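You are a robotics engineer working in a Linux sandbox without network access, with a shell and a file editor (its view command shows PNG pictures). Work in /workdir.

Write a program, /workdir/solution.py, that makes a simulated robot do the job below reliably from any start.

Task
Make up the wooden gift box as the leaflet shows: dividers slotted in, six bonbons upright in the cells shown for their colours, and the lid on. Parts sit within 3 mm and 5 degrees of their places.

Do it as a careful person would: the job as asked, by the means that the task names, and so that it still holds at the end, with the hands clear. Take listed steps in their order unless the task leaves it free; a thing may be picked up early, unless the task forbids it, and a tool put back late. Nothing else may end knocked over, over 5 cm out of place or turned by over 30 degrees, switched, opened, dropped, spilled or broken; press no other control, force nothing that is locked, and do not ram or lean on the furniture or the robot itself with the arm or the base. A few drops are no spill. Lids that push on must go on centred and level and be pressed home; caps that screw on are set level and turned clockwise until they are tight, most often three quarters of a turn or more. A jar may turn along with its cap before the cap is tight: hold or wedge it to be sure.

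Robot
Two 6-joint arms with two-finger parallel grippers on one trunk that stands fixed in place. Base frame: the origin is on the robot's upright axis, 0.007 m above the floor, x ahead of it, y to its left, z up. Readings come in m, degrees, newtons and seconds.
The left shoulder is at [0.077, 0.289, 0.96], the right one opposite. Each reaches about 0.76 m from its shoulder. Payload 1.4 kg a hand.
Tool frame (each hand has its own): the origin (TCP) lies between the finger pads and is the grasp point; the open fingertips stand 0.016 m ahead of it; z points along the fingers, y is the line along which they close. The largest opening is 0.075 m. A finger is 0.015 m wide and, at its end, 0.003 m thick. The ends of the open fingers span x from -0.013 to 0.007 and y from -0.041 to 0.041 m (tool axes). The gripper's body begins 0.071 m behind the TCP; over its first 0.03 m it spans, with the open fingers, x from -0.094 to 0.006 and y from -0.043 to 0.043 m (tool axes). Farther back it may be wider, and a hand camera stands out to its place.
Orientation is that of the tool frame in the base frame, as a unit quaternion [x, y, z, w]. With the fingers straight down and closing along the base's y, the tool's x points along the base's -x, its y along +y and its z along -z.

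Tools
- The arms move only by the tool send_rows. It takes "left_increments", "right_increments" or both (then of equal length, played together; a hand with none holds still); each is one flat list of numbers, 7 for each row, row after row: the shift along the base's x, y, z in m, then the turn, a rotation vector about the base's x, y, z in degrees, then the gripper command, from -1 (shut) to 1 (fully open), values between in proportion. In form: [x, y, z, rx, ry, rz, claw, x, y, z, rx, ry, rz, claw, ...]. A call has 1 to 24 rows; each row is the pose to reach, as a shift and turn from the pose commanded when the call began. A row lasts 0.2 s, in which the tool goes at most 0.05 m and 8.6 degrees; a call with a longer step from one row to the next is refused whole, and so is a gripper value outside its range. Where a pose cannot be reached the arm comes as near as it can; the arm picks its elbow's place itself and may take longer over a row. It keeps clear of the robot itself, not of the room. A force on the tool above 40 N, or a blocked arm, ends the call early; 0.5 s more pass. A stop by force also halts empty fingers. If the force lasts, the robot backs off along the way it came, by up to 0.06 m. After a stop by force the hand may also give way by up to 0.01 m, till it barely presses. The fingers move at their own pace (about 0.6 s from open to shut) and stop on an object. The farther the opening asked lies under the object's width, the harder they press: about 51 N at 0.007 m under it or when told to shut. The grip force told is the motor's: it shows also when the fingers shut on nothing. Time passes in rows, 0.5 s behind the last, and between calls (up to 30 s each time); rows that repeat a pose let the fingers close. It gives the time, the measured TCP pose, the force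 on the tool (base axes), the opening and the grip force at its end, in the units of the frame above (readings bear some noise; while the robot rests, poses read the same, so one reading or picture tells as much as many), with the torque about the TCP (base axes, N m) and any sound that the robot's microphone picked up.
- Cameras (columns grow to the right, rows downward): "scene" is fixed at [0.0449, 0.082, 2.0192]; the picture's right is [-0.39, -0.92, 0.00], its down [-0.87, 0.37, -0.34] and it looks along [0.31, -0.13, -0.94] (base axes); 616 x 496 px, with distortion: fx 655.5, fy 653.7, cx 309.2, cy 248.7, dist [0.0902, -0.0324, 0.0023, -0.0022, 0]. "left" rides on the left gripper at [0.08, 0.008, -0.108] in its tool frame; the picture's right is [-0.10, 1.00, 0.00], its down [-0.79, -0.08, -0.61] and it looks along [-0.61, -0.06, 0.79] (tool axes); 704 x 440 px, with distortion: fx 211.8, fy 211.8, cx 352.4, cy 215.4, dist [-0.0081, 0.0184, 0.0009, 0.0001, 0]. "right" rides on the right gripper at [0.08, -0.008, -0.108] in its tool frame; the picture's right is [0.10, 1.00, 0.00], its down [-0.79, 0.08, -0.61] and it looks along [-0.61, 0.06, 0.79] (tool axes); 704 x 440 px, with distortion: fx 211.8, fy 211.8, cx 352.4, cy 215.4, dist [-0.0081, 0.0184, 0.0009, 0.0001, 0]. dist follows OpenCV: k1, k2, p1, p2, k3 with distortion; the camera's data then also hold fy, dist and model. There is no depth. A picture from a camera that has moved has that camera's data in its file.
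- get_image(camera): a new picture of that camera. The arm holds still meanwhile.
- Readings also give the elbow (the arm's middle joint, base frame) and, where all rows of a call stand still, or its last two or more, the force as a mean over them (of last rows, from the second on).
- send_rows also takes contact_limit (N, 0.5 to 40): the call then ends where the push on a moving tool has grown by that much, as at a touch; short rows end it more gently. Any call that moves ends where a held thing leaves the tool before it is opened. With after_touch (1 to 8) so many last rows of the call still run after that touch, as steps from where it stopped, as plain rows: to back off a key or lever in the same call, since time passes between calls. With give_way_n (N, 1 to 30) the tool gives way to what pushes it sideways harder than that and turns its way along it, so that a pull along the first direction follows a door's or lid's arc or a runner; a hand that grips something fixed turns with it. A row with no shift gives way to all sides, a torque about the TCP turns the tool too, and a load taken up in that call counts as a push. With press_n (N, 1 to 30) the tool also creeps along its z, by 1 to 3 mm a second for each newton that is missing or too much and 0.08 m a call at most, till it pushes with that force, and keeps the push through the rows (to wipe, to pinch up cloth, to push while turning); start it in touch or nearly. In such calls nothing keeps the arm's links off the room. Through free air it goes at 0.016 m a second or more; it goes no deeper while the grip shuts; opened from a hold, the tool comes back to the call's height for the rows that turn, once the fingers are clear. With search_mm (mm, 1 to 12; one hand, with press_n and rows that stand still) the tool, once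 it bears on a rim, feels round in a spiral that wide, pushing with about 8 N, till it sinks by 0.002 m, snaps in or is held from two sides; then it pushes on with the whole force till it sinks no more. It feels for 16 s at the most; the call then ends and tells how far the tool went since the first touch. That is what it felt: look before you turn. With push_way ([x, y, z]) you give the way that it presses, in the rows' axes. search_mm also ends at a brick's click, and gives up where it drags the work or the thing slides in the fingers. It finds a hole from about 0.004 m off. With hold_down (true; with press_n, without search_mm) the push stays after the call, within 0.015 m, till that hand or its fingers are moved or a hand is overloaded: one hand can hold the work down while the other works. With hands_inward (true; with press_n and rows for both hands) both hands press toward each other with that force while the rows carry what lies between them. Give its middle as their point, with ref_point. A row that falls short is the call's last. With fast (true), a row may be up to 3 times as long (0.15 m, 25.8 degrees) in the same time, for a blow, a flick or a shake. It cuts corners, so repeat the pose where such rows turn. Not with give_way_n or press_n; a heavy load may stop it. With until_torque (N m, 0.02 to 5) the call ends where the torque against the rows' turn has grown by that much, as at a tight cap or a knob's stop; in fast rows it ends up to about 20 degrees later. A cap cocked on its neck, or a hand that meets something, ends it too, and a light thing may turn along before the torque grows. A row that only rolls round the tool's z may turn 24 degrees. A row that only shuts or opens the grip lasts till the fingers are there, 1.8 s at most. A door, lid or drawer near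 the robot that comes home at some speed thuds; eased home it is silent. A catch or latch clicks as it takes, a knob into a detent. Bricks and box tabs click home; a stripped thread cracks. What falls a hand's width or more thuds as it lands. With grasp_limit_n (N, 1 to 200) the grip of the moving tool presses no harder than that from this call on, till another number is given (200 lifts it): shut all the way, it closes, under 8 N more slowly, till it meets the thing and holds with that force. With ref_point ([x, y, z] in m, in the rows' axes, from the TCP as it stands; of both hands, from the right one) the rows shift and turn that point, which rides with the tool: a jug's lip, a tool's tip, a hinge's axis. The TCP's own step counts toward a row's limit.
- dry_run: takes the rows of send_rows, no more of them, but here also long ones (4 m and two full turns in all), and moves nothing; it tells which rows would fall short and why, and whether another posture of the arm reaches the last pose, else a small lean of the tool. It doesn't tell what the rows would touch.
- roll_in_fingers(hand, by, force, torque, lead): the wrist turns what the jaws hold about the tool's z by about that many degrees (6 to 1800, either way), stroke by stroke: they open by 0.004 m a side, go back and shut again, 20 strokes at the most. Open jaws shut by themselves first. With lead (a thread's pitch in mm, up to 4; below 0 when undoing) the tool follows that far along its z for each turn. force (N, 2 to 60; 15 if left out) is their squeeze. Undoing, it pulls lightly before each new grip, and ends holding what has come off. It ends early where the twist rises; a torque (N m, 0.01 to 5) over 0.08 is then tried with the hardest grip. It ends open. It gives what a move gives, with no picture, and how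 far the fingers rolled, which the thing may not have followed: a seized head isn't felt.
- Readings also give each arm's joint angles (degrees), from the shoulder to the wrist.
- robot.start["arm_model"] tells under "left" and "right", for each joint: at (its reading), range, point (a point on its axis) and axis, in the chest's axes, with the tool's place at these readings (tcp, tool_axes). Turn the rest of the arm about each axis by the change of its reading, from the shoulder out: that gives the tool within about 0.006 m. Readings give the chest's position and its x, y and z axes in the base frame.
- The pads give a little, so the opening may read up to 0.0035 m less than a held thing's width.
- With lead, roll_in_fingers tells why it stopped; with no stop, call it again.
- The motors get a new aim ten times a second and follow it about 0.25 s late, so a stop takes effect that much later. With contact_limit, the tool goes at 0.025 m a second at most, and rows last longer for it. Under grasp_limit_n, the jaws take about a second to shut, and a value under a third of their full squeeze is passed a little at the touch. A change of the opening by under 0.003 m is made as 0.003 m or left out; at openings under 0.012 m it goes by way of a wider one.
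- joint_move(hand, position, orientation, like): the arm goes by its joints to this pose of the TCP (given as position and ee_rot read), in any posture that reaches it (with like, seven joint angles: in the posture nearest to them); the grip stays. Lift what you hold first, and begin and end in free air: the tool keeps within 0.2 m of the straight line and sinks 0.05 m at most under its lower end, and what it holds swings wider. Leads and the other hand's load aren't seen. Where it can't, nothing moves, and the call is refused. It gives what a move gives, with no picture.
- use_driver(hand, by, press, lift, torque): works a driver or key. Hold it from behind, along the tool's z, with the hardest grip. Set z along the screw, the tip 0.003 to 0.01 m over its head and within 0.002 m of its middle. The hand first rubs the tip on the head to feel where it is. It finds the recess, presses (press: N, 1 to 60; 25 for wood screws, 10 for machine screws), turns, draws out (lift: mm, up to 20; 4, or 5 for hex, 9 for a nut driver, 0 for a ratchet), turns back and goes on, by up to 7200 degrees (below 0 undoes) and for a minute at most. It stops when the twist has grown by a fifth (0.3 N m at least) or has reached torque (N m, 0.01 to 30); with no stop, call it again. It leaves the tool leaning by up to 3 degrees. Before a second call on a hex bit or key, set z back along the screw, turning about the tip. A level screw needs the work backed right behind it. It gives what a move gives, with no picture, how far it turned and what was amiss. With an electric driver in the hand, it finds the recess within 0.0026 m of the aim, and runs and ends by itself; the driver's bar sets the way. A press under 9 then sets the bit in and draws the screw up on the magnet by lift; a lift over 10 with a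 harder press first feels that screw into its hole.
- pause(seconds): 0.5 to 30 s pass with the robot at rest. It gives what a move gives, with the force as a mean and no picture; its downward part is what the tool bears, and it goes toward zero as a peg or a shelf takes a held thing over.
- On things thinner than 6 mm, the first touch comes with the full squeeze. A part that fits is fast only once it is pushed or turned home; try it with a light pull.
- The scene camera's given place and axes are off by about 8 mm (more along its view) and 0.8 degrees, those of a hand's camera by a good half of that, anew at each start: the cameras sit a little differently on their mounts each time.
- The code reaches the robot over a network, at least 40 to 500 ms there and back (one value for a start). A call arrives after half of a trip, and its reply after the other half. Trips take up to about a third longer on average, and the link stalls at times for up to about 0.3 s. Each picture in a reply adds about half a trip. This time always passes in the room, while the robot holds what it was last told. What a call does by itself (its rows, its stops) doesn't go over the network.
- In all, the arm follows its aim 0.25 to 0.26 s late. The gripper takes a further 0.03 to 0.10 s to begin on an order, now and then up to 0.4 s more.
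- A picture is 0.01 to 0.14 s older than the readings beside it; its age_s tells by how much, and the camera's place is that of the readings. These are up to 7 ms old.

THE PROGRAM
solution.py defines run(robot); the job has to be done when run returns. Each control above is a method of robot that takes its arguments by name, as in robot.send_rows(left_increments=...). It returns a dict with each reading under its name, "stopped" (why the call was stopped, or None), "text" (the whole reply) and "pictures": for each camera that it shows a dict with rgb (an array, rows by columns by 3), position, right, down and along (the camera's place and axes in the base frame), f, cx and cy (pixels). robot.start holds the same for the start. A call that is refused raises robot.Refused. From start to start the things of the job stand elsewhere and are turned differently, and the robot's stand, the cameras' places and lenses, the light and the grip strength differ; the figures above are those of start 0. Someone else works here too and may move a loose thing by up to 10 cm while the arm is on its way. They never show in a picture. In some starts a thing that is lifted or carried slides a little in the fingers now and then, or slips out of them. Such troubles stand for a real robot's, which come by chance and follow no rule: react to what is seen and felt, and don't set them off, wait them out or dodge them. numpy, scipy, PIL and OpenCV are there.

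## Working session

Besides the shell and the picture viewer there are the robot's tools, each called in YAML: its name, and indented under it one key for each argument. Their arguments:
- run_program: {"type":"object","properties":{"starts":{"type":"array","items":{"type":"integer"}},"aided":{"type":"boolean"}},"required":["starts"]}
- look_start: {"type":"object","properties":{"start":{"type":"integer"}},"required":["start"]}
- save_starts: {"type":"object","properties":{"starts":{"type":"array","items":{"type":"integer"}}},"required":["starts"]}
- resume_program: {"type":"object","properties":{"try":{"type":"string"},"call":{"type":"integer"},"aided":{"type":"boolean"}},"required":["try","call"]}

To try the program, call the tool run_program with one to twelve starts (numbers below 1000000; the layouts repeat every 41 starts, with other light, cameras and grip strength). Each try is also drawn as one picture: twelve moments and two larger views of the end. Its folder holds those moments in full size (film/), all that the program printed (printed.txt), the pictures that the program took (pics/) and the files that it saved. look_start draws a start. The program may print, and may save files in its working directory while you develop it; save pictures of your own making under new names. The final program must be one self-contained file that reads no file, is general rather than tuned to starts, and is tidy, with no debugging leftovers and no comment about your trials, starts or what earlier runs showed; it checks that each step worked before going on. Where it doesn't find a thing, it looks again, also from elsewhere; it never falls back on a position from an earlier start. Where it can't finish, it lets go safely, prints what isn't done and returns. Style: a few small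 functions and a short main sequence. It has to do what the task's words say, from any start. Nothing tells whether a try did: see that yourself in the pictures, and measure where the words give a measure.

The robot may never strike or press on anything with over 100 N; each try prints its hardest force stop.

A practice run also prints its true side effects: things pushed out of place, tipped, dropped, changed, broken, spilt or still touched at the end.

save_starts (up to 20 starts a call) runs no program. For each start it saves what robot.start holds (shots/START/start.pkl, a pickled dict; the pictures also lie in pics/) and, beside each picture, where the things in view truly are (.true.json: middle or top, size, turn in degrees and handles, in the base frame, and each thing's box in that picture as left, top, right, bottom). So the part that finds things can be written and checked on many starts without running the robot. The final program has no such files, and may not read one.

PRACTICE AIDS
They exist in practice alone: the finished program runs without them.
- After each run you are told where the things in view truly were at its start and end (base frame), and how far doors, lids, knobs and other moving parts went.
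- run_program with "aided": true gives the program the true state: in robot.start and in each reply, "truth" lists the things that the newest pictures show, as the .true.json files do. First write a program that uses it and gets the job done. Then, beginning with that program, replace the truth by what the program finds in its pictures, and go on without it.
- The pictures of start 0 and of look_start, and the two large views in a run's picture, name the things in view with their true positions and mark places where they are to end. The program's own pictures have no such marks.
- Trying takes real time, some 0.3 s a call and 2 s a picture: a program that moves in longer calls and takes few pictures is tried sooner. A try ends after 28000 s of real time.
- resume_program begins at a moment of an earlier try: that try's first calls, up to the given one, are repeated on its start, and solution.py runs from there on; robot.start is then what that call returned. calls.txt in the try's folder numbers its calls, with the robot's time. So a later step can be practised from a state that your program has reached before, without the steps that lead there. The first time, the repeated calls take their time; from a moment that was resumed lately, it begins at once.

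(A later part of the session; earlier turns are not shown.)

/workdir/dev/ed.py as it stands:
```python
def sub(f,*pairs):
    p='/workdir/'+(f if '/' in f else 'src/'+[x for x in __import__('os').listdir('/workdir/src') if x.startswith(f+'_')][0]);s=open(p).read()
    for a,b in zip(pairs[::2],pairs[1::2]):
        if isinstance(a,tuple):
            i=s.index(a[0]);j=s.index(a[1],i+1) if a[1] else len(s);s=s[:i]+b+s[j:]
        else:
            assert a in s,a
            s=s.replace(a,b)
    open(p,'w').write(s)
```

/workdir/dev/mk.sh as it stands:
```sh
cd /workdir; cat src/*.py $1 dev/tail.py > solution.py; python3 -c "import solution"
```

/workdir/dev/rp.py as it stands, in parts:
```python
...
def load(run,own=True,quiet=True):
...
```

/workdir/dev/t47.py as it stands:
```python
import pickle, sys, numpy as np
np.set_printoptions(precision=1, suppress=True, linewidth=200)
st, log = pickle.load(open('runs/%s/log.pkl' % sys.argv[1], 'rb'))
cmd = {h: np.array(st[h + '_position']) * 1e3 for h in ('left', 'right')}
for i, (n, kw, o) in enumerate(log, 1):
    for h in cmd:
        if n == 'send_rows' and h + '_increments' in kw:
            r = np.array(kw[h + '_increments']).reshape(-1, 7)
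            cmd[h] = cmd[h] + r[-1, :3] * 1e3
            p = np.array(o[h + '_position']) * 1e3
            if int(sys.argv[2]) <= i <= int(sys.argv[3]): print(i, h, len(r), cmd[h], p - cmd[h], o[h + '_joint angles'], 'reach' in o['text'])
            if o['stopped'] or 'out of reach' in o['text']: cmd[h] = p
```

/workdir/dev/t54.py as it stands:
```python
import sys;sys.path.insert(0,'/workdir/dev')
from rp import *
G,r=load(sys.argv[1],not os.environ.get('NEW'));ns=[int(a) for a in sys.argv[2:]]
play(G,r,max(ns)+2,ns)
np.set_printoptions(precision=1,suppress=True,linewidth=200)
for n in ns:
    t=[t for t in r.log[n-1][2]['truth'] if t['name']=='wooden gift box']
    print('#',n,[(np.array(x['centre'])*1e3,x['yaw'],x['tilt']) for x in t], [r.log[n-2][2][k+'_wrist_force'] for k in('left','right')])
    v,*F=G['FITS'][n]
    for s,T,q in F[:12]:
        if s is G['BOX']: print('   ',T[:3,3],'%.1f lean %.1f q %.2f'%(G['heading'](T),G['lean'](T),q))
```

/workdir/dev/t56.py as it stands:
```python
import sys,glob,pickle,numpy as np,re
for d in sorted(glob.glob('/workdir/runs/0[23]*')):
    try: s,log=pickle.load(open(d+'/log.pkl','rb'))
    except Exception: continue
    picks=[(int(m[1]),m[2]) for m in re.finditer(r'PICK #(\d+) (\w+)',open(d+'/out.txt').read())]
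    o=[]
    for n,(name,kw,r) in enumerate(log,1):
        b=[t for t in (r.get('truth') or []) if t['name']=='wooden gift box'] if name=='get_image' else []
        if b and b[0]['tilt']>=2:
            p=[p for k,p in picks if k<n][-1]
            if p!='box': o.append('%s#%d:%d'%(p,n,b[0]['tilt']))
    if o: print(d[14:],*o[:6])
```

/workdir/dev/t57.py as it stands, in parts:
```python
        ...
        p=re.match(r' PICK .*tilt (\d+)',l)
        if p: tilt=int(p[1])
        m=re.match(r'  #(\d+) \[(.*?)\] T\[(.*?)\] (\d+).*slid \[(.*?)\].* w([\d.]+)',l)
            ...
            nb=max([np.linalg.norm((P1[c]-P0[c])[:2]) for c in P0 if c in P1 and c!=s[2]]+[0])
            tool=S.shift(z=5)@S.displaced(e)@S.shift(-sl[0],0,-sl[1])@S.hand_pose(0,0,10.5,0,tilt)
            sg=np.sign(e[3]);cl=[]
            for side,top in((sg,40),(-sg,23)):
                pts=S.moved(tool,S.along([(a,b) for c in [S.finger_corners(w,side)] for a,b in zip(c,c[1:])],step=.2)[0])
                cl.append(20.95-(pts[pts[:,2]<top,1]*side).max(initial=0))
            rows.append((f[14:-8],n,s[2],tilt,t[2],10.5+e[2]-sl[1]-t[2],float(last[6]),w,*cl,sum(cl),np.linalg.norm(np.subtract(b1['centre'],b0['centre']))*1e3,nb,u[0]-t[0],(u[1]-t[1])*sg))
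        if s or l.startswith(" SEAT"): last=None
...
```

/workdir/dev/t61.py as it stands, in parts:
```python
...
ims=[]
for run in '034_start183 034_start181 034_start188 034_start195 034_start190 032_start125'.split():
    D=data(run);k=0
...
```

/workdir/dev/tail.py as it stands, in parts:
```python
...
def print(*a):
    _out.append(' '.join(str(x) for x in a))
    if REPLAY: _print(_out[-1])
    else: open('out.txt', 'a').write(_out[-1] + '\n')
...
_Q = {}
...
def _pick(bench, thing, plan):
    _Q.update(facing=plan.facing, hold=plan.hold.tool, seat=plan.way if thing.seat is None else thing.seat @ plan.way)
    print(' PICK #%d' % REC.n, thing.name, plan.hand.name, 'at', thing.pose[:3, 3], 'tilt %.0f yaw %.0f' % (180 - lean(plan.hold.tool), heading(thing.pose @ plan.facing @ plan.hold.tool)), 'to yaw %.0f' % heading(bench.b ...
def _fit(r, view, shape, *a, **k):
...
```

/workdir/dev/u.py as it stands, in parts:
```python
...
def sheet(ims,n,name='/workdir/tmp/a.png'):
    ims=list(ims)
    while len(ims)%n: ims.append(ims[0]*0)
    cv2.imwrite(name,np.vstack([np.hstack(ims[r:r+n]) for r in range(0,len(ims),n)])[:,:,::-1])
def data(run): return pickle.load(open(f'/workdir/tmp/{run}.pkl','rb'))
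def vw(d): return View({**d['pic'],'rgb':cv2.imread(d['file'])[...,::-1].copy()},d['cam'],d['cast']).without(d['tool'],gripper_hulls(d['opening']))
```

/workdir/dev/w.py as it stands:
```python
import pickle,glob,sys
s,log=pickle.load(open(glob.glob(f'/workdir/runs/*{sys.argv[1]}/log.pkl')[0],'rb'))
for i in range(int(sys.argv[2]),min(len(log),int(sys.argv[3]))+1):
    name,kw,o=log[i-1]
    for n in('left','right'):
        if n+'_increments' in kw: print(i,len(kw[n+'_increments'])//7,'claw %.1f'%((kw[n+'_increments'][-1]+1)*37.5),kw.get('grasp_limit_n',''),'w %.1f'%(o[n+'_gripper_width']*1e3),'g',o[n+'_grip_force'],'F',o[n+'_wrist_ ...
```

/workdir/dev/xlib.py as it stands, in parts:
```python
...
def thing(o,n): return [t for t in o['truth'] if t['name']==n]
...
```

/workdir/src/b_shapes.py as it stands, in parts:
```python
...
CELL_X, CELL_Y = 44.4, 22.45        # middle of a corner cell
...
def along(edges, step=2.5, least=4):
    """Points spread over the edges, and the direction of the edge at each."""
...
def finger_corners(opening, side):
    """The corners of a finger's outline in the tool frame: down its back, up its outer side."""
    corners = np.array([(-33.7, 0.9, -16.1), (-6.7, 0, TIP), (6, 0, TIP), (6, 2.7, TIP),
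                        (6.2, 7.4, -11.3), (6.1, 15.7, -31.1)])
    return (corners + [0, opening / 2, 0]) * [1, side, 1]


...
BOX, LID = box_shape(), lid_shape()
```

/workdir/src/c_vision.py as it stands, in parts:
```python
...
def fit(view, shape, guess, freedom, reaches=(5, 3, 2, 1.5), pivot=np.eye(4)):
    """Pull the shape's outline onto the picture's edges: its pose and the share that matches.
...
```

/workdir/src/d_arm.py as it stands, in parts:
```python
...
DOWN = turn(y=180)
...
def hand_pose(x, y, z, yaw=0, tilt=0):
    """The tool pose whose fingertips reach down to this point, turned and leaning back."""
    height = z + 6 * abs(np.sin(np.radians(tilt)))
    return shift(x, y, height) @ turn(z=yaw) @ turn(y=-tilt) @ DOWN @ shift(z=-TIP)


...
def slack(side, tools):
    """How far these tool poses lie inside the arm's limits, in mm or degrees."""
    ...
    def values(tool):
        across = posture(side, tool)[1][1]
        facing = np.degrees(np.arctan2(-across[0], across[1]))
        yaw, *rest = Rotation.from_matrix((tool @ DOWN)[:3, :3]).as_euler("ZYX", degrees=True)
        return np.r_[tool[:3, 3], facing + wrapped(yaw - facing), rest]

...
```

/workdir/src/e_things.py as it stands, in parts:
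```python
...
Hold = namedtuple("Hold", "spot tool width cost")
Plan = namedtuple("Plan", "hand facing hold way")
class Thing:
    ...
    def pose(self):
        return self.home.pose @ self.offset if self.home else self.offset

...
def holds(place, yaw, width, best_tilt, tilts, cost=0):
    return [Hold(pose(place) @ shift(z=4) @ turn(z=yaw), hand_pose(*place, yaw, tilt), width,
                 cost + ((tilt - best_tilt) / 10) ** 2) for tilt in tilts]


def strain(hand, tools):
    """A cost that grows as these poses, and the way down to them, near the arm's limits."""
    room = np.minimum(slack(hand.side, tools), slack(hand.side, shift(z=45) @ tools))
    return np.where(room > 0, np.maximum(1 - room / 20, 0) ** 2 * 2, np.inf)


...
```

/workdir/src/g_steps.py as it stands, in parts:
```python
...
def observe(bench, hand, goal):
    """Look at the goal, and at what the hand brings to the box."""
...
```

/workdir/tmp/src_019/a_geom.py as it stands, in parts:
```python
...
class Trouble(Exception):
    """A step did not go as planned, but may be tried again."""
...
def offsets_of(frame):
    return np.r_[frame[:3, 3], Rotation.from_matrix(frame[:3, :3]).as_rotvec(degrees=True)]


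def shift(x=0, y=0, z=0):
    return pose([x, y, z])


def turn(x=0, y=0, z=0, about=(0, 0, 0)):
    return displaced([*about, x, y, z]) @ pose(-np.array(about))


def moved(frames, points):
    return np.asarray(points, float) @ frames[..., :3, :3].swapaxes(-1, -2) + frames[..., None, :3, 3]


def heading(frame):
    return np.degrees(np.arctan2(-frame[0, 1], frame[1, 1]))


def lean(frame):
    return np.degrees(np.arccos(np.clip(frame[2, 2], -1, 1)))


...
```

run_program:
  starts: [191]
  aided: true

```text
start 191: the program ran to its end; ended at 624 s after 278 calls; force stops 0; side effects: none; picture: runs/035_start191/film.png
truly, at the start (base frame, m): wooden gift box middle [0.415, -0.099, 0.759], turned -2.0 degrees; long divider middle [0.405, 0.142, 0.76], turned -25.0 degrees; short divider middle [0.388, 0.106, 0.76], turned -25.0 degrees; short divider middle [0.371, 0.07, 0.76], turned -25.0 degrees; brown bonbon middle [0.339, -0.264, 0.756], turned 84.0 degrees; purple bonbon middle [0.397, -0.271, 0.756], turned 84.0 degrees; green bonbon middle [0.391, -0.329, 0.756], turned 84.0 degrees; orange bonbon middle [0.455, -0.277, 0.756], turned 84.0 degrees; pink bonbon middle [0.448, -0.335, 0.756], turned 84.0 degrees; white bonbon middle [0.506, -0.341, 0.756], turned 84.0 degrees; gift box lid middle [0.599, -0.091, 0.754], turned 62.0 degrees; yellow bonbon middle [0.333, -0.322, 0.756], turned 84.0 degrees; bonbon dish middle [0.423, -0.303, 0.743], turned -96.0 degrees; blue bonbon middle [0.512, -0.284, 0.756], turned 84.0 degrees; slat rack middle [0.388, 0.106, 0.748], turned -115.0 degrees
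truly, at the end (base frame, m): wooden gift box middle [0.428, -0.089, 0.759], turned -6.0 degrees; long divider middle [0.427, -0.089, 0.753], turned -6.0 degrees; short divider middle [0.405, -0.087, 0.753], turned -96.0 degrees; short divider middle [0.45, -0.091, 0.753], turned 83.0 degrees; brown bonbon middle [0.339, -0.264, 0.756], turned 84.0 degrees; purple bonbon middle [0.397, -0.271, 0.756], turned 84.0 degrees; green bonbon middle [0.391, -0.329, 0.756], turned 84.0 degrees; orange bonbon middle [0.455, -0.277, 0.756], turned 84.0 degrees; pink bonbon middle [0.448, -0.335, 0.756], turned 84.0 degrees; white bonbon middle [0.506, -0.341, 0.756], turned 84.0 degrees; gift box lid middle [0.599, -0.091, 0.754], turned 62.0 degrees; yellow bonbon middle [0.333, -0.322, 0.756], turned 84.0 degrees; bonbon dish middle [0.423, -0.303, 0.743], turned -96.0 degrees; blue bonbon middle [0.512, -0.284, 0.756], turned 84.0 degrees; slat rack middle [0.388, 0.106, 0.748], turned -115.0 degrees
END calls 278 pics 93 t 624.0 cpu 19
```

```bash
cd /workdir; grep "CLEAR\|Error" runs/035*/out.txt
```

```text
 CLEAR 127 4 0 [33.7 33.7] [ 0.1 -1.1 -1. ] [-0.5 -0.5  2.1  0.6  0.2  0.7]
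 CLEAR 140 0 0 [32.9 32.9] [ 0.1 -1.1 -0.9] [ 1.2 -2.1  2.9  0.5  0.1  1.1]
 CLEAR 149 8 0 [34. 34.] [ 0.  -0.9 -0.9] [0.1 1.1 1.  0.5 0.1 0.5]
 CLEAR 158 4 6 [34. 34.] [ 0.2 -1.1 -1. ] [-0.8  0.2  2.   0.8 -0.3 -2.2]
 CLEAR 167 4 12 [32.2 32.2] [ 2.8 -1.1  1.7] [ 0.1 -0.1  1.3  0.5 -0.4 -1.8]
 CLEAR 177 4 -6 [33.3 33.3] [ 0.1 -0.9 -0.8] [ 1.1 -1.   2.1  0.7  0.3  2.8]
 CLEAR 186 0 12 [31.4 31.4] [ 2.5 -1.2  1.3] [-1.8 -1.4  1.2  0.5 -0.2 -3.2]
 CLEAR 195 4 18 [31.1 31.1] [ 4.2 -1.2  2.9] [-0.1 -0.3  1.3  0.4 -0.4 -1.6]
 CLEAR 209 4 0 [33.3 33.7] [-0.  -1.3 -1.4] [ 0.5  0.3  0.8 -0.9 -0.1 -1.2]
 CLEAR 218 0 0 [32.2 32.6] [-0.  -1.3 -1.3] [ 0.2  2.2  1.3 -0.6 -0.1 -0.3]
 CLEAR 227 8 0 [33.7 33.7] [-0.  -0.9 -0.9] [-0.  -0.9  0.4 -0.1  0.  -0.3]
 CLEAR 236 4 6 [33.7 33.7] [ 0.2 -1.1 -0.9] [ 0.1  0.2  1.6 -0.4 -0.1  2.5]
 CLEAR 245 4 12 [32.2 32.2] [ 2.6 -1.1  1.5] [-0.2 -0.1  0.9 -0.7 -0.4  2.1]
 CLEAR 254 4 -6 [33.3 33.7] [-0.1 -1.1 -1.2] [ 0.4  0.9  2.  -1.2  0.1 -2.5]
 CLEAR 264 0 12 [31.8 32.2] [ 1.9 -1.3  0.7] [ 0.3  1.7  1.9 -0.8 -0.4  3.9]
 CLEAR 273 4 18 [31.4 31.8] [ 3.8 -1.3  2.5] [-0.5 -0.1  1.4 -0.8 -0.5  2.4]
```

```bash
cd /workdir/dev && cat > t66.py <<'E'
from u import *
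ims=[]
for run,n in ('034_start183',170),('034_start183',174),('034_start183',192),('034_start174',270),('034_start190',224),('034_start187',320),('034_start187',436),('032_start77',182):
    D=data(run);ns=sorted(D);n=min(m for m in ns if m>=n);d=D[n];p=D[ns[ns.index(n)-1]] if 'box' not in d['found'] else d
    v=vw(d);G=d['tool']@inv(p['tool'])@p['found']['box']
    B,q=max([fit(v,BOX,G@turn(a,b,about=(0,0,25))@shift(z=z),(20,20,20,9,9,9),(8,5,3,2,1.5)) for a in(-6,0,6) for b in (-20,-10,0,10,20) for z in (0,-8)],key=lambda x:x[1])
    tool=inv(B)@d['tool'];sg=np.sign(tool[1,3]);cl=[]
    F=[moved(tool,along([(a,b) for c in [finger_corners(d['opening'],s)] for a,b in zip(c,c[1:])],step=.1)[0]) for s in(-1,1)];F=np.vstack(F)
    cl=[43.4-(F[F[:,2]<40,1]*sg).max(initial=0),(F[F[:,2]<23,1]*sg).min(initial=99)-1.5]
    T={t['name'][:5]+str(i):t for i,t in enumerate(d['truth']) if 'divider' in t['name'] or t['name']=='wooden gift box'}
    print(run,n,'%.2f'%q,offsets_of(inv(G)@B),np.array(cl),'tipz %.1f'%F[:,2].min(),[(round(t['centre'][2]*1e3),t['tilt'],t['yaw']) for t in T.values()])
    v.picture['rgb']=np.uint8(255*(v.picture['rgb']/255)**.5)
    im=cv2.resize(v.picture['rgb'][130:270,270:430],None,fx=3,fy=3,interpolation=cv2.INTER_CUBIC);cv2.putText(im,run[-3:]+'#%d'%n,(3,16),0,.55,(255,255,0),2);ims.append(im)
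sheet(ims,4)
E
python3 t66.py
```

```text
034_start183 170 0.97 [-0.  0. -0.  0.  0. -0.] [2.2 1.3] tipz 14.6 [(769, 0, 90.0), (763, 0, -90.0), (763, 0, 0.0), (763, 0, 0.0)]
034_start183 174 0.97 [ 0.1 -0.3  1.   0.  -0.1  0. ] [ 0.5 -0.1] tipz 13.5 [(810, 0, 90.0), (804, 0, -90.0), (804, 0, 0.0), (804, 0, 1.0)]
034_start183 192 0.97 [-0.1  0.2  0.8  0.4 -0.1  0.2] [ 0.5 -0. ] tipz 15.2 [(810, 1, 91.0), (804, 3, -89.0), (804, 1, 1.0), (804, 1, 1.0)]
034_start174 270 0.95 [-6.8 -1.2 -1.9 -0.6 12.8 -4.4] [0.3 0.1] tipz 18.6 [(805, 13, 175.0), (800, 14, -5.0), (805, 13, -95.0), (795, 13, -95.0)]
034_start190 224 0.98 [ 0.1 -0.4  0.5  0.1  0.1  0.2] [0.4 0.1] tipz 15.5 [(792, 0, -89.0), (787, 3, -89.0), (786, 0, 2.0), (786, 1, 1.0)]
034_start187 320 0.52 [-16.1   0.1  -8.8   2.1  21.7  -4.2] [-4.3 -0.5] tipz 9.1 [(792, 19, 90.0), (787, 19, -90.0), (794, 19, 2.0), (780, 19, -3.0)]
034_start187 436 0.98 [ 0.2 -0.1  0.9  0.3 -0.1  0.1] [0.6 0. ] tipz 15.5 [(811, 1, 93.0), (805, 3, -87.0), (805, 1, 4.0), (805, 1, 0.0)]
032_start77 182 0.95 [-0.8  0.3 -0.  -0.1  0.3  0.2] [ 0.6 -0. ] tipz 14.9 [(795, 0, -96.0), (789, 3, -96.0), (789, 0, -6.0), (789, 0, -7.0)]
```

View /workdir/tmp/a.png

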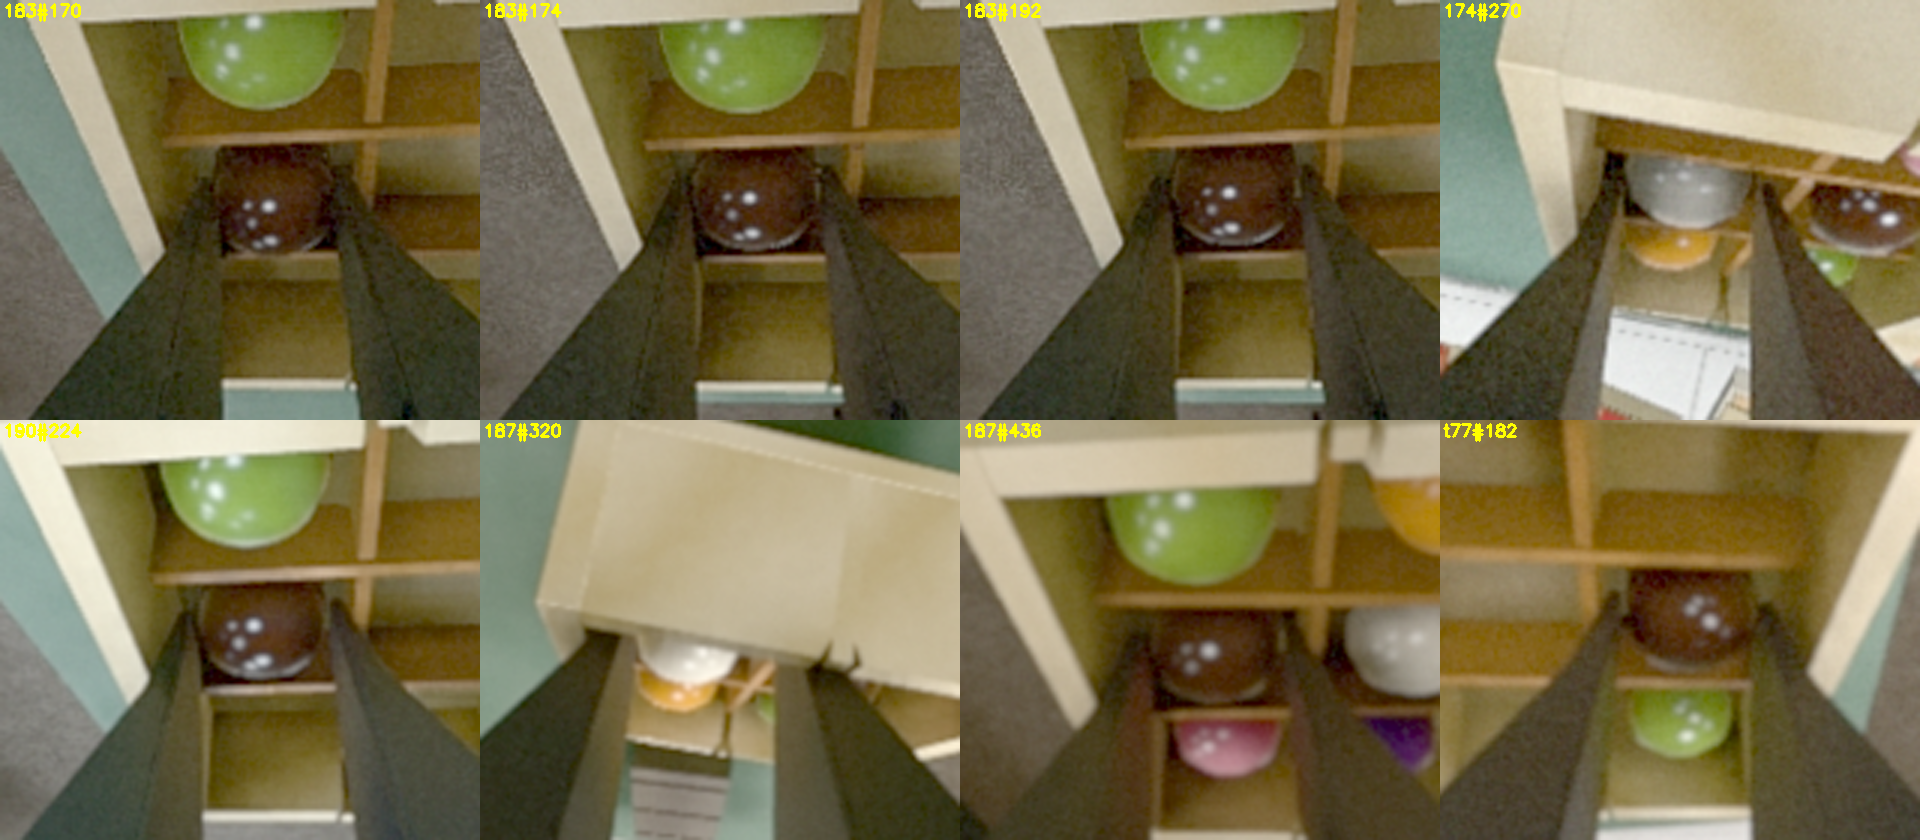

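```bash
cd /workdir; dev/s 034_start188 62 150 | grep -v "rack\|BACK"; python3 dev/t54.py 034_start188 72 90 | grep '#'; dev/s 034_start181 193 213;  python3 dev/w.py 034_start181 203 210; dev/s 034_start178 128 160; V='(2,(130,20,570,280),2)' python3 dev/rp.py 034_start188 70 72
```

```text
 #65 [1.5 1.5 47.8 -0.4 -0.3 -0.3] T[1.2 2.3 48.0] 1 q 0.97 0.96 slid [-0.5 -0.6 -0.0] F0 w2.0
 #67 [1.7 -0.0 45.9 -0.2 -7.5 -0.3] T[-0.3 0.7 46.0] 7 q 0.94 0.95 slid [-0.5 -0.6 -0.0] F1 w2.0
 #69 [4.9 -0.9 48.5 -0.3 -7.7 -0.4] T[3.2 -0.1 48.0] 8 q 0.94 0.87 slid [-0.5 -0.6 -0.0] F0 w2.0
Trying again: the box is not where it was
 SQUARED #83 [0.2 0.0 -1.2 0.6 -0.3 -0.0]
 #85 [2.8 0.2 48.1 -0.2 -0.1 -0.1] T[1.5 0.4 49.0] 1 q 0.98 0.92 slid [0.1 -1.2 -0.3] F0 w2.0
 #87 [2.6 0.2 45.3 -0.4 -7.5 -0.0] T[0.6 0.1 46.0] 7 q 0.95 0.91 slid [0.1 -1.2 -0.3] F0 w2.0
Trying again: the box is not where it was
 SQUARED #101 [-0.2 -0.0 -0.8 0.3 -0.1 -0.0]
 #103 [2.3 1.4 50.2 -0.2 0.1 -0.1] T[1.2 1.4 51.0] 1 q 0.95 0.91 slid [-0.2 -0.8 -0.1] F-1 w2.0
 #105 [2.7 0.3 46.0 -0.3 -7.4 -0.1] T[0.6 0.1 46.0] 7 q 0.94 0.89 slid [-0.2 -0.8 -0.1] F0 w2.0
Trying again: the box is not where it was
 SQUARED #119 [-0.2 -0.0 -0.8 0.2 -0.1 -0.0]
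 #121 [-1.9 0.2 44.3 0.1 0.9 0.0] T[-2.1 -0.6 45.0] 1 q 0.96 0.87 slid [-0.2 -0.8 -0.1] F0 w2.0
 #123 [0.9 0.6 43.1 -0.1 -7.2 0.2] T[-1.1 -0.2 43.0] 7 q 0.93 0.90 slid [-0.2 -0.8 -0.1] F0 w2.0
 #125 [4.3 0.3 47.5 -0.1 -7.4 0.2] T[2.0 -0.3 48.0] 7 q 0.94 0.94 slid [-0.2 -0.8 -0.1] F0 w2.0
Trying again: the box is not where it was
 CARRY box [518 -4 73] [480 -20 29]
 PICK #131 box right at [519.0 -4.4 736.9] tilt 20 yaw 74 to yaw 74
 #137 box [-2.6 0.9 26.7 -1.0 0.9 -1.0] q 0.97 F [0 0 0] z 3.2
 #140 box [-1.2 1.9 -1.9 0.1 0.7 -0.4] q 0.95 F [-2 -2 0] z 3.3
 #142 box [-1.3 1.2 -1.0 -0.1 0.5 -0.5] q 0.96 F [-2 -1 0] z 3.1
# 72 [(array([512.,  10., 772.]), 68.0, 21)] [[-2.0, 1.7, 4.8], [-0.4, 0.3, 0.8]]
# 90 [(array([516.,   6., 770.]), 69.0, 18)] [[-3.5, 2.0, 4.9], [-0.1, -0.8, -0.3]]
 #193 box [-30.3 -7.4 49.3 22.1 9.9 -133.0] q 0.99 F [2 2 0] z 0.2
 SEAT #193 brown bonbon 5.5 [5.5 -0.4] T[5.9 -1.1 0.5] 0 0.77
 PICK #193 brown bonbon right at [410.1 10.0 738.2] tilt 20 yaw 84 to yaw 84
 #197 brown bonbon [-1.2 -2.6 37.8 0.0 -0.1 -1.1] q 0.00 F [0 0 1] z 5.4
 #200 brown bonbon [-0.1 -0.7 14.7 -0.3 0.1 -0.8] q 0.00 F [-1 0 1] z 5.8
 #202 brown bonbon [-0.0 -0.8 13.9 -0.1 0.2 -0.8] q 0.00 F [-1 -1 1] z 5.8
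 #204 brown bonbon [-0.4 -0.6 14.1 -0.2 0.3 -0.6] q 0.00 F [0 -1 0] z 5.7
 #206 brown bonbon [0.2 -1.5 9.3 -0.4 0.0 -0.8] q 0.00 F [-2 -2 14] z 3.3
Trying again: the fingers have missed the brown bonbon
 BACK #209
 PICK #210 brown bonbon right at [406.6 12.0 736.2] tilt 20 yaw 84 to yaw 84
 #213 brown bonbon [-0.2 4.5 32.9 -0.1 0.4 -0.9] q 0.00 F [-1 -2 0] z 5.6
203 11 claw 31.0  w 31.6 g 0.0 F [0.4, -0.9, 0.5] z 793.7
205 10 claw 31.0  w 31.3 g 0.1 F [-2.2, -2.0, 14.2] z 786.5
207 3 claw 31.0 200 w 31.3 g 0.2 F [-1.8, -1.3, 13.9] z 786.5
208 3 claw 0.0 1 w 22.4 g 2.3 F [0.6, -1.4, 10.4] z 785.2
209 3 claw 31.0 1 w 30.6 g 0.2 F [-0.5, -0.9, 1.5] z 780.2
210 15 claw 31.0  w 30.6 g 0.1 F [0.7, 0.2, -1.7] z 823.1
 #128 [-1.4 0.2 19.3 4.3 0.4 -0.1] T[-1.6 -0.9 18.5] 5 q 1.00 0.94 slid [0.7 1.8 -0.3] F0 w27.6
 #130 [0.2 -0.8 3.5 3.9 0.0 0.1] T[-0.7 -2.0 2.5] 4 q 1.00 0.00 slid [0.7 1.8 -0.3] F0 w27.6
 #132 [0.1 0.3 2.0 4.0 0.0 0.1] T[-0.6 -1.0 1.5] 2 q 1.00 0.00 slid [0.7 1.8 -0.3] F1 w27.6
 #140 box [4.5 19.3 51.8 27.1 3.3 -161.6] q 0.99 F [1 1 0] z 2.8
 SEAT #140 green bonbon 0.9 [-0.0 -0.8] T[-0.6 -1.0 -0.5] 0 0.98
 PICK #140 brown bonbon left at [302.2 -131.0 725.2] tilt 15 yaw -30 to yaw -87
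 #146 brown bonbon [6.1 -0.2 19.4 0.1 0.0 0.5] q 0.89 F [1 0 1] z 9.3
 #149 brown bonbon [-5.2 1.0 9.1 0.2 0.5 0.2] q 0.79 F [-1 2 1] z 1.4
Trying again: the hand does not come into line with the brown bonbon
 BACK #149
 PICK #150 brown bonbon left at [298.9 -129.2 726.9] tilt 15 yaw 30 to yaw -87
 #153 brown bonbon [-2.3 1.3 28.2 -0.1 -0.1 0.3] q 0.85 F [0 0 1] z 1.7
 #156 brown bonbon [-0.5 -0.1 -2.3 0.0 -0.1 0.1] q 0.93 F [-1 1 1] z 3.2
 #158 brown bonbon [0.1 -0.6 -1.2 0.0 -0.1 -0.2] q 0.86 F [-1 1 0] z 3.6
```

View /workdir/tmp/a.png

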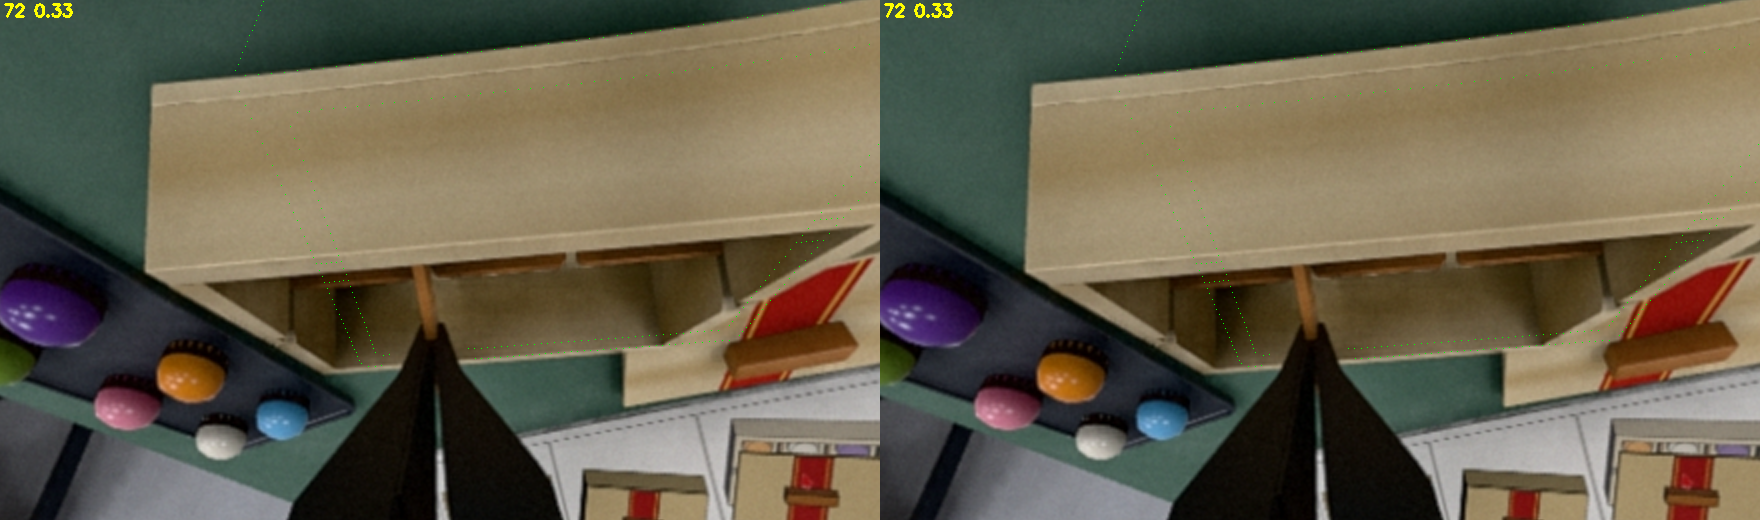

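```bash
cd /workdir; dev/s 034_start188 50 58 | grep PICK; python3 dev/t47.py 034_start188 66 74;  cat > dev/t67.py <<'E'
import sys,pickle,numpy as np
s,log=pickle.load(open(f'/workdir/runs/{sys.argv[1]}/log.pkl','rb'))
for n in sys.argv[2:]:
    print(n,[(t['name'][:5],(np.array(t['centre'])*1e3).round().astype(int).tolist(),t['yaw'],t['tilt']) for t in log[int(n)-1][2]['truth'] if 'divider' in t['name'] or 'wooden' in t['name']][:3])
E
python3 dev/t67.py 034_start188 69 72 74 87 90; python3 dev/t67.py 032_start54 80 82; python3 dev/t56.py | grep 034
```

```text
 PICK #54 short divider left at [463.5 190.4 745.2] tilt 20 yaw -15 to yaw -21
66 left 16 [504.1 -14.7 814.9] [-1.5 -0.4  0.7] [36.3, 52.2, 0.0, 68.3, 32.0, 96.7, 14.7] False
68 left 11 [506.1 -15.7 815.2] [-0.6 -0.3  3.1] [36.2, 52.7, 0.0, 67.0, 32.8, 96.7, 14.7] False
70 left 15 [499.6 -12.3 802.6] [ 0.1 -0.3 -1. ] [36.4, 52.5, 0.0, 71.3, 28.8, 97.0, 15.0] False
71 left 14 [506.2 -15.1 792.8] [ 8.9 -4.9  7.3] [35.6, 62.7, 0.0, 50.8, 43.9, 95.6, 14.9] False
73 left 10 [515.9 -19.7 843. ] [-0.2  1.5 -2.7] [35.5, 60.6, 0.0, 45.6, 51.0, 95.7, 14.8] False
69 [('woode', [504, 13, 756], 69.0, 0), ('long ', [505, 13, 750], -111.0, 0), ('short', [499, -9, 798], -21.0, 8)]
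72 [('woode', [512, 10, 772], 68.0, 21), ('long ', [510, 10, 766], -112.0, 21), ('short', [508, -13, 782], -21.0, 3)]
74 [('woode', [510, 9, 756], 70.0, 0), ('long ', [510, 8, 750], -110.0, 0), ('short', [507, -12, 820], -21.0, 3)]
87 [('woode', [510, 9, 756], 70.0, 0), ('long ', [510, 8, 750], -110.0, 0), ('short', [503, -12, 796], -20.0, 7)]
90 [('woode', [516, 6, 770], 69.0, 18), ('long ', [514, 6, 764], -111.0, 18), ('short', [512, -17, 783], -20.0, 2)]
80 [('woode', [439, -37, 767], -149.0, 0), ('long ', [439, -37, 761], 31.0, 0), ('short', [420, -51, 807], -60.0, 8)]
82 [('woode', [439, -38, 774], -150.0, 8), ('long ', [438, -37, 768], 30.0, 8), ('short', [423, -50, 795], -59.0, 2)]
034_start174 white#270:13
034_start187 purple#320:19
034_start188 short#72:21 short#90:18 short#108:20 short#128:12
```

```bash
cd /workdir/dev && cat > t68.py <<'E'
from t62 import *
L={};R=[]
for run,n,c,d,d2,d0,_,err in S:
    if run not in L: L[run]=pickle.load(open(f'/workdir/runs/{run}/log.pkl','rb'))[1]
    r=L[run][n-2][2];h=d['hand'];w,F=r[h+'_gripper_width']*1e3,r[h+'_grip_force']
    tip=moved(inv(d['grasp']@pose(err)),[(0,0,16)])[0]
    R.append((tip[2],tip[0],w+.36*F))
R=np.array(R)
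for lo in range(8,17):
    m=(R[:,0]>=lo)&(R[:,0]<lo+1)
    if m.any(): print(lo,m.sum(),'%.2f'%np.median(R[m,2]),np.sort(R[m,2])[:4])
E
python3 t68.py
```

```text
8 4 28.96 [27.7 28.9 29.  29.4]
9 10 29.05 [28.6 28.7 28.9 29. ]
10 11 28.98 [28.8 28.9 28.9 28.9]
11 26 29.05 [27.1 28.5 28.5 28.6]
12 37 29.04 [28.6 28.7 28.7 28.7]
13 25 28.89 [25.8 28.4 28.6 28.7]
14 3 29.11 [28.9 29.1 29.3]
```

```bash
cd /workdir/dev && cat > t69.py <<'E'
from u import *
for tilt in (10,15,20,30):
  o=[]
  for ln in (0,4,7,9):
    tool=shift(z=7.4-.6)@turn(x=ln,about=(0,0,14.8))@hand_pose(0,0,10.8,0,tilt);cl=[]
    for side,top in((1,40),(-1,23)):
        pts=moved(tool,along([(a,b) for c in [finger_corners(31.2,side)] for a,b in list(zip(c,c[1:]))],step=.1)[0])
        cl.append(20.95-(pts[pts[:,2]<top,1]*side).max())
    o.append(np.array(cl+[sum(cl)]))
  print(tilt,*o)
E
python3 t69.py; python3 - <<'E'
from ed import sub
sub('e',('def holds(','def strain'),'''def holds(place, yaw, width, best_tilt, tilts, cost=0, roll=0):
    spot = pose(place) @ shift(z=4) @ turn(z=yaw)
    return [Hold(spot, turn(x=roll, about=spot[:3, 3]) @ hand_pose(*place, yaw, tilt), width,
                 cost + ((tilt - best_tilt) / 10) ** 2) for tilt in tilts]


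''',
('def crowding','def best_plan'),'''def crowding(thing, tool):
    """A cost for fingers in a bonbon's cell: beside a wall they can open only if they lean off it."""
    if not thing.round:
        return 0
    backward, sideways, _ = np.sign(thing.seat[:2, 3] @ tool[:2, :3].round())
    roll = np.sign(tool[2, 1].round(1))
    if sideways and roll != sideways or backward > 0 and lean(tool @ DOWN) > 27:
        return np.inf
    return 2 + 4 * abs(tool[0, 1]) if sideways else abs(roll)


def plans(hands, thing, seats):
    """All ways to take the thing to these seats, each with its costs."""
    facings = [turn(z=angle) for angle in range(0, 360, 15 if thing.round and not thing.home else 180)]
    in_hand = [(hand, hand.hold) for hand in hands if hand.held is thing]
    for hand, hold in in_hand or product([hand for hand in hands if not hand.held], thing.holds):
        tools = thing.pose @ facings @ hold.tool
        costs = strain(hand, tools) + hold.cost + [abs(heading(tool)) / 200 for tool in tools]
        if thing.home:
            costs += [crowding(thing, tool) for tool in thing.offset @ facings @ hold.tool]
        for way in [turn(z=angle) for angle in range(0, 360, 90 if thing.round else 180)]:
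            cost = (0 if in_hand else costs.min()) + crowding(thing, way @ hold.tool)
            if cost < np.inf:
                tools = seats @ way @ hold.tool
                yield (cost + strain(hand, tools) - slack(hand.side, tools) / 500,
                       Plan(hand, facings[costs.argmin()], hold, way))


''')
sub('g','at(5, -6, 12), at(-2, -6, 12), at(-4, -8), at(0.5, -9), step=3)','at(5, -6, 12), at(-3, -6, 12), at(-7, -6, 6), at(-7, -8), step=3)',
('def leaning','def insert_bonbon'),'',
'bonbon, seat = hand.held, leaning(seat)','bonbon = hand.held',
'shift(z=1.8) @ seat, (0.7, 0.6, 1.2,','shift(z=2.4) @ seat, (0.7, 0.6, 1.2,',
'box.pose @ leaning(seat) @ shift(','box.pose @ seat @ shift(',
'''        observe(bench, hand, thing)
    if thing.round:
''','''        observe(bench, hand, thing)
        if (inv(thing.pose) @ hand.tool @ hand.grasp)[2, 3] > 3.5:
            raise Trouble(f"the fingers do not get down to the {thing.name}")
    if thing.round:
''')
sub('h','''    for y, row in ((CELL_Y''','''    grips = [hold for roll in (-7, 0, 7) for hold in holds((0, 0, 10.8), 0, 28.4, 10, tilts, roll=roll)]
    for y, row in ((CELL_Y''','''holds((0, 0, 10.5), 0, 28.4, 18, tilts),
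                        shift''','grips, shift')
E
ls; grep -l make_room *.py
```

```text
10 [-1.3  1.7  0.5] [0.2 1.3 1.5] [1.3 1.  2.2] [1.9 0.7 2.6]
15 [-1.3  1.7  0.3] [0.2 1.3 1.5] [1.2 1.  2.2] [1.9 0.7 2.5]
20 [-1.5  1.7  0.2] [0.  1.3 1.3] [1.1 0.9 2. ] [1.8 0.6 2.4]
30 [-1.8  1.6 -0.2] [-0.3  1.2  0.9] [0.8 0.8 1.6] [1.5 0.5 1.9]
b
e1.py
e2.py
e3.py
e4.py
e5.py
e6.py
ed.py
mk.sh
o
rp.py
s
t1.py
t10.py
t11.py
t12.py
t13.py
t14.py
t15.py
t16.py
t17.py
t18.py
t19.py
t2.py
t20.py
t21.py
t22.py
t23.py
t24.py
t25.py
t26.py
t27.py
t28.py
t29.py
t3.py
t30.py
t31.py
t32.py
t33.py
t34.py
t35.py
t36.py
t37.py
t38.py
t39.py
t4.py
t40.py
t41.py
t42.py
t43.py
t44.py
t45.py
t46.py
t47.py
t48.py
t49.py
t5.py
t50.py
t51.py
t52.py
t53.py
t54.py
t55.py
t56.py
t57.py
t58.py
t59.py
t6.py
t60.py
t61.py
t62.py
t63.py
t64.py
t65.py
t66.py
t67.py
t68.py
t69.py
t7.py
t8.py
t9.py
tail.py
u.py
v0.py
w.py
x1.py
x2.py
x3.py
x4.py
x5.py
x_clear.py
xlib.py
y
e1.py
t39.py
x_clear.py
```

```bash
cd /workdir/dev && python3 - <<'E'
from ed import sub
sub('h','''    grips = [hold for roll in (-7, 0, 7) for hold in holds((0, 0, 10.8), 0, 28.4, 10, tilts, roll=roll)]
''','''    grips = [hold for roll, tilt in product((-8, 0, 8), tilts)
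             for hold in holds((0, 0, 11.8 - tilt / 16), 0, 28.4, 13, [tilt], roll=roll)]
''')
sub('dev/tail.py',"% (180 - lean(plan.hold.tool),","% (np.degrees(np.arcsin(plan.hold.tool[0, 2])),","'to yaw %.0f' % heading(bench.box.pose @ _Q['seat'] @ plan.hold.tool))","'to yaw %.0f' % heading(bench.box.pose @ _Q['seat'] @ plan.hold.tool), 'roll %.0f' % np.degrees(plan.hold.tool[2, 1]))")
sub('dev/t57.py',"if p: tilt=int(p[1])","if p: tilt=int(p[1]);roll=int(l.split()[-1]);H=11.8-tilt/16","@S.hand_pose(0,0,10.5,0,tilt)","@S.turn(x=roll,about=(0,0,H+4))@S.hand_pose(0,0,H,0,tilt)","sg=np.sign(e[3]);","sg=np.sign(roll+.1);","((sg,40),","((sg,40 if roll else 23),",",10.5+e[2]",",H+e[2]")
E
cat t39.py; sh mk.sh
```

```text
from u import *
def persist(f,b,t,p): log.append('%s->%s'%(t.name,offsets_of(p)[[0,1,5]].round().astype(int)));t.place(p)
import u;u.persist=persist
for k in map(int,sys.argv[1:]) if sys.argv[1:] else range(41):
    s=pickle.load(open(f'/workdir/shots/{k}/start.pkl','rb'));T={};log=[]
    for c in('left','right','scene'):
        L=json.load(open(f'/workdir/shots/{k}/pics/000_{c}.true.json'))['things']
        for t in L: T[t['name']]=t
    class R: start=s
    if not all(n in T for n in ('bonbon dish','slat rack','long divider','gift box lid','wooden gift box')): print(k,'?');continue
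    b=Bench(R,leaflet());b.box.place(tpose(T['wooden gift box']));b.table=b.box.pose[2,3];b0=offsets_of(b.box.pose)[[0,1,5]].round().astype(int)
    rk=tpose(T['slat rack']);rk=rk@turn(z=180*((inv(rk)@tpose(T['long divider']))[0,3]>0));b.rack.place(rk)
    for p in b.parts[3:]: p.place(tpose(T.get(p.name if p.round else 'gift box lid',T['bonbon dish'])))
    P=patches(b.table);g=0
    for c,p in s['pictures'].items():
        v=View(p,camera_pose(p),table_tone([p]));m=np.uint8(sample(v.colour('table'),v.pixels(np.eye(4),P))>0.6)
        if c!='scene': g=g|cv2.morphologyEx(m,cv2.MORPH_OPEN,np.ones((7,7)))
    b.top=cv2.fillConvexPoly(g*0,cv2.convexHull(cv2.findNonZero(g)),1)
    d=np.array([tpose(T[n])[:3,3] for n in T if 'bonbon' in n]);loc=moved(inv(tpose(T['bonbon dish'])),d);ext=(130,70) if np.ptp(loc[:,0])>np.ptp(loc[:,1]) else (70,130)
    b.bare=(b.top>0)&~(abs(moved(inv(tpose(T['bonbon dish'])),P)[...,:2])<ext).all(-1)
    t0=time.time();make_room(b);q=b.box.pose
    c=np.array([least_costs(b.hands,p,[q@p.seat])[0] for p in b.parts])
    if log or c.max()>4: print(k,b0,*log,'%.0f %.0f %.0f %.0f'%(c[0],c[1:3].max(),c[3:9].max(),c[9]),'%.0fs'%(time.time()-t0))
```

```bash
cd /workdir/dev && python3 t39.py 2>&1 | tr -s ' '
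```

```text
0 [464 -67 153] box->[450 -60 0] 0 0 2 5 8s
1 [577 -31 49] box->[460 -70 150] 0 -0 2 0 5s
2 ?
3 [642 3 -56] box->[450 0 0] -0 -0 2 4 9s
4 [562 -27 174] box->[430 0 0] -0 -0 2 1 12s
7 [ 538 70 -147] box->[460 50 0] 0 0 2 1 10s
8 ?
9 [ 482 89 -174] box->[400 40 0] -0 -0 2 0 13s
10 [ 455 96 -180] -0 -0 7 1 9s
11 [669 -22 8] box->[380 10 75] 0 0 2 0 5s
13 [ 578 -117 -161] box->[450 -40 75] -0 -0 2 4 8s
17 ?
18 [614 2 139] box->[450 -30 0] 0 0 2 1 5s
19 ?
20 [475 4 104] -0 0 4 0 18s
24 [501 10 69] box->[450 0 75] 0 -0 2 3 7s
25 [558 9 -7] box->[440 -10 0] 0 0 2 1 7s
28 [432 64 104] 0 0 5 1 6s
29 ?
32 [ 581 -23 -127] box->[350 -70 165] -0 -0 2 0 13s
34 ?
36 [414 19 -95] 0 0 7 3 8s
37 [409 -71 -41] box->[410 -70 60] -0 -0 2 3 9s
38 [ 509 53 -160] box->[430 0 -15] -0 -0 2 0 24s
39 [498 79 -25] box->[410 50 -90] 0 0 2 1 18s
40 [533 38 178] box->[430 0 0] -0 -0 2 0 13s
```

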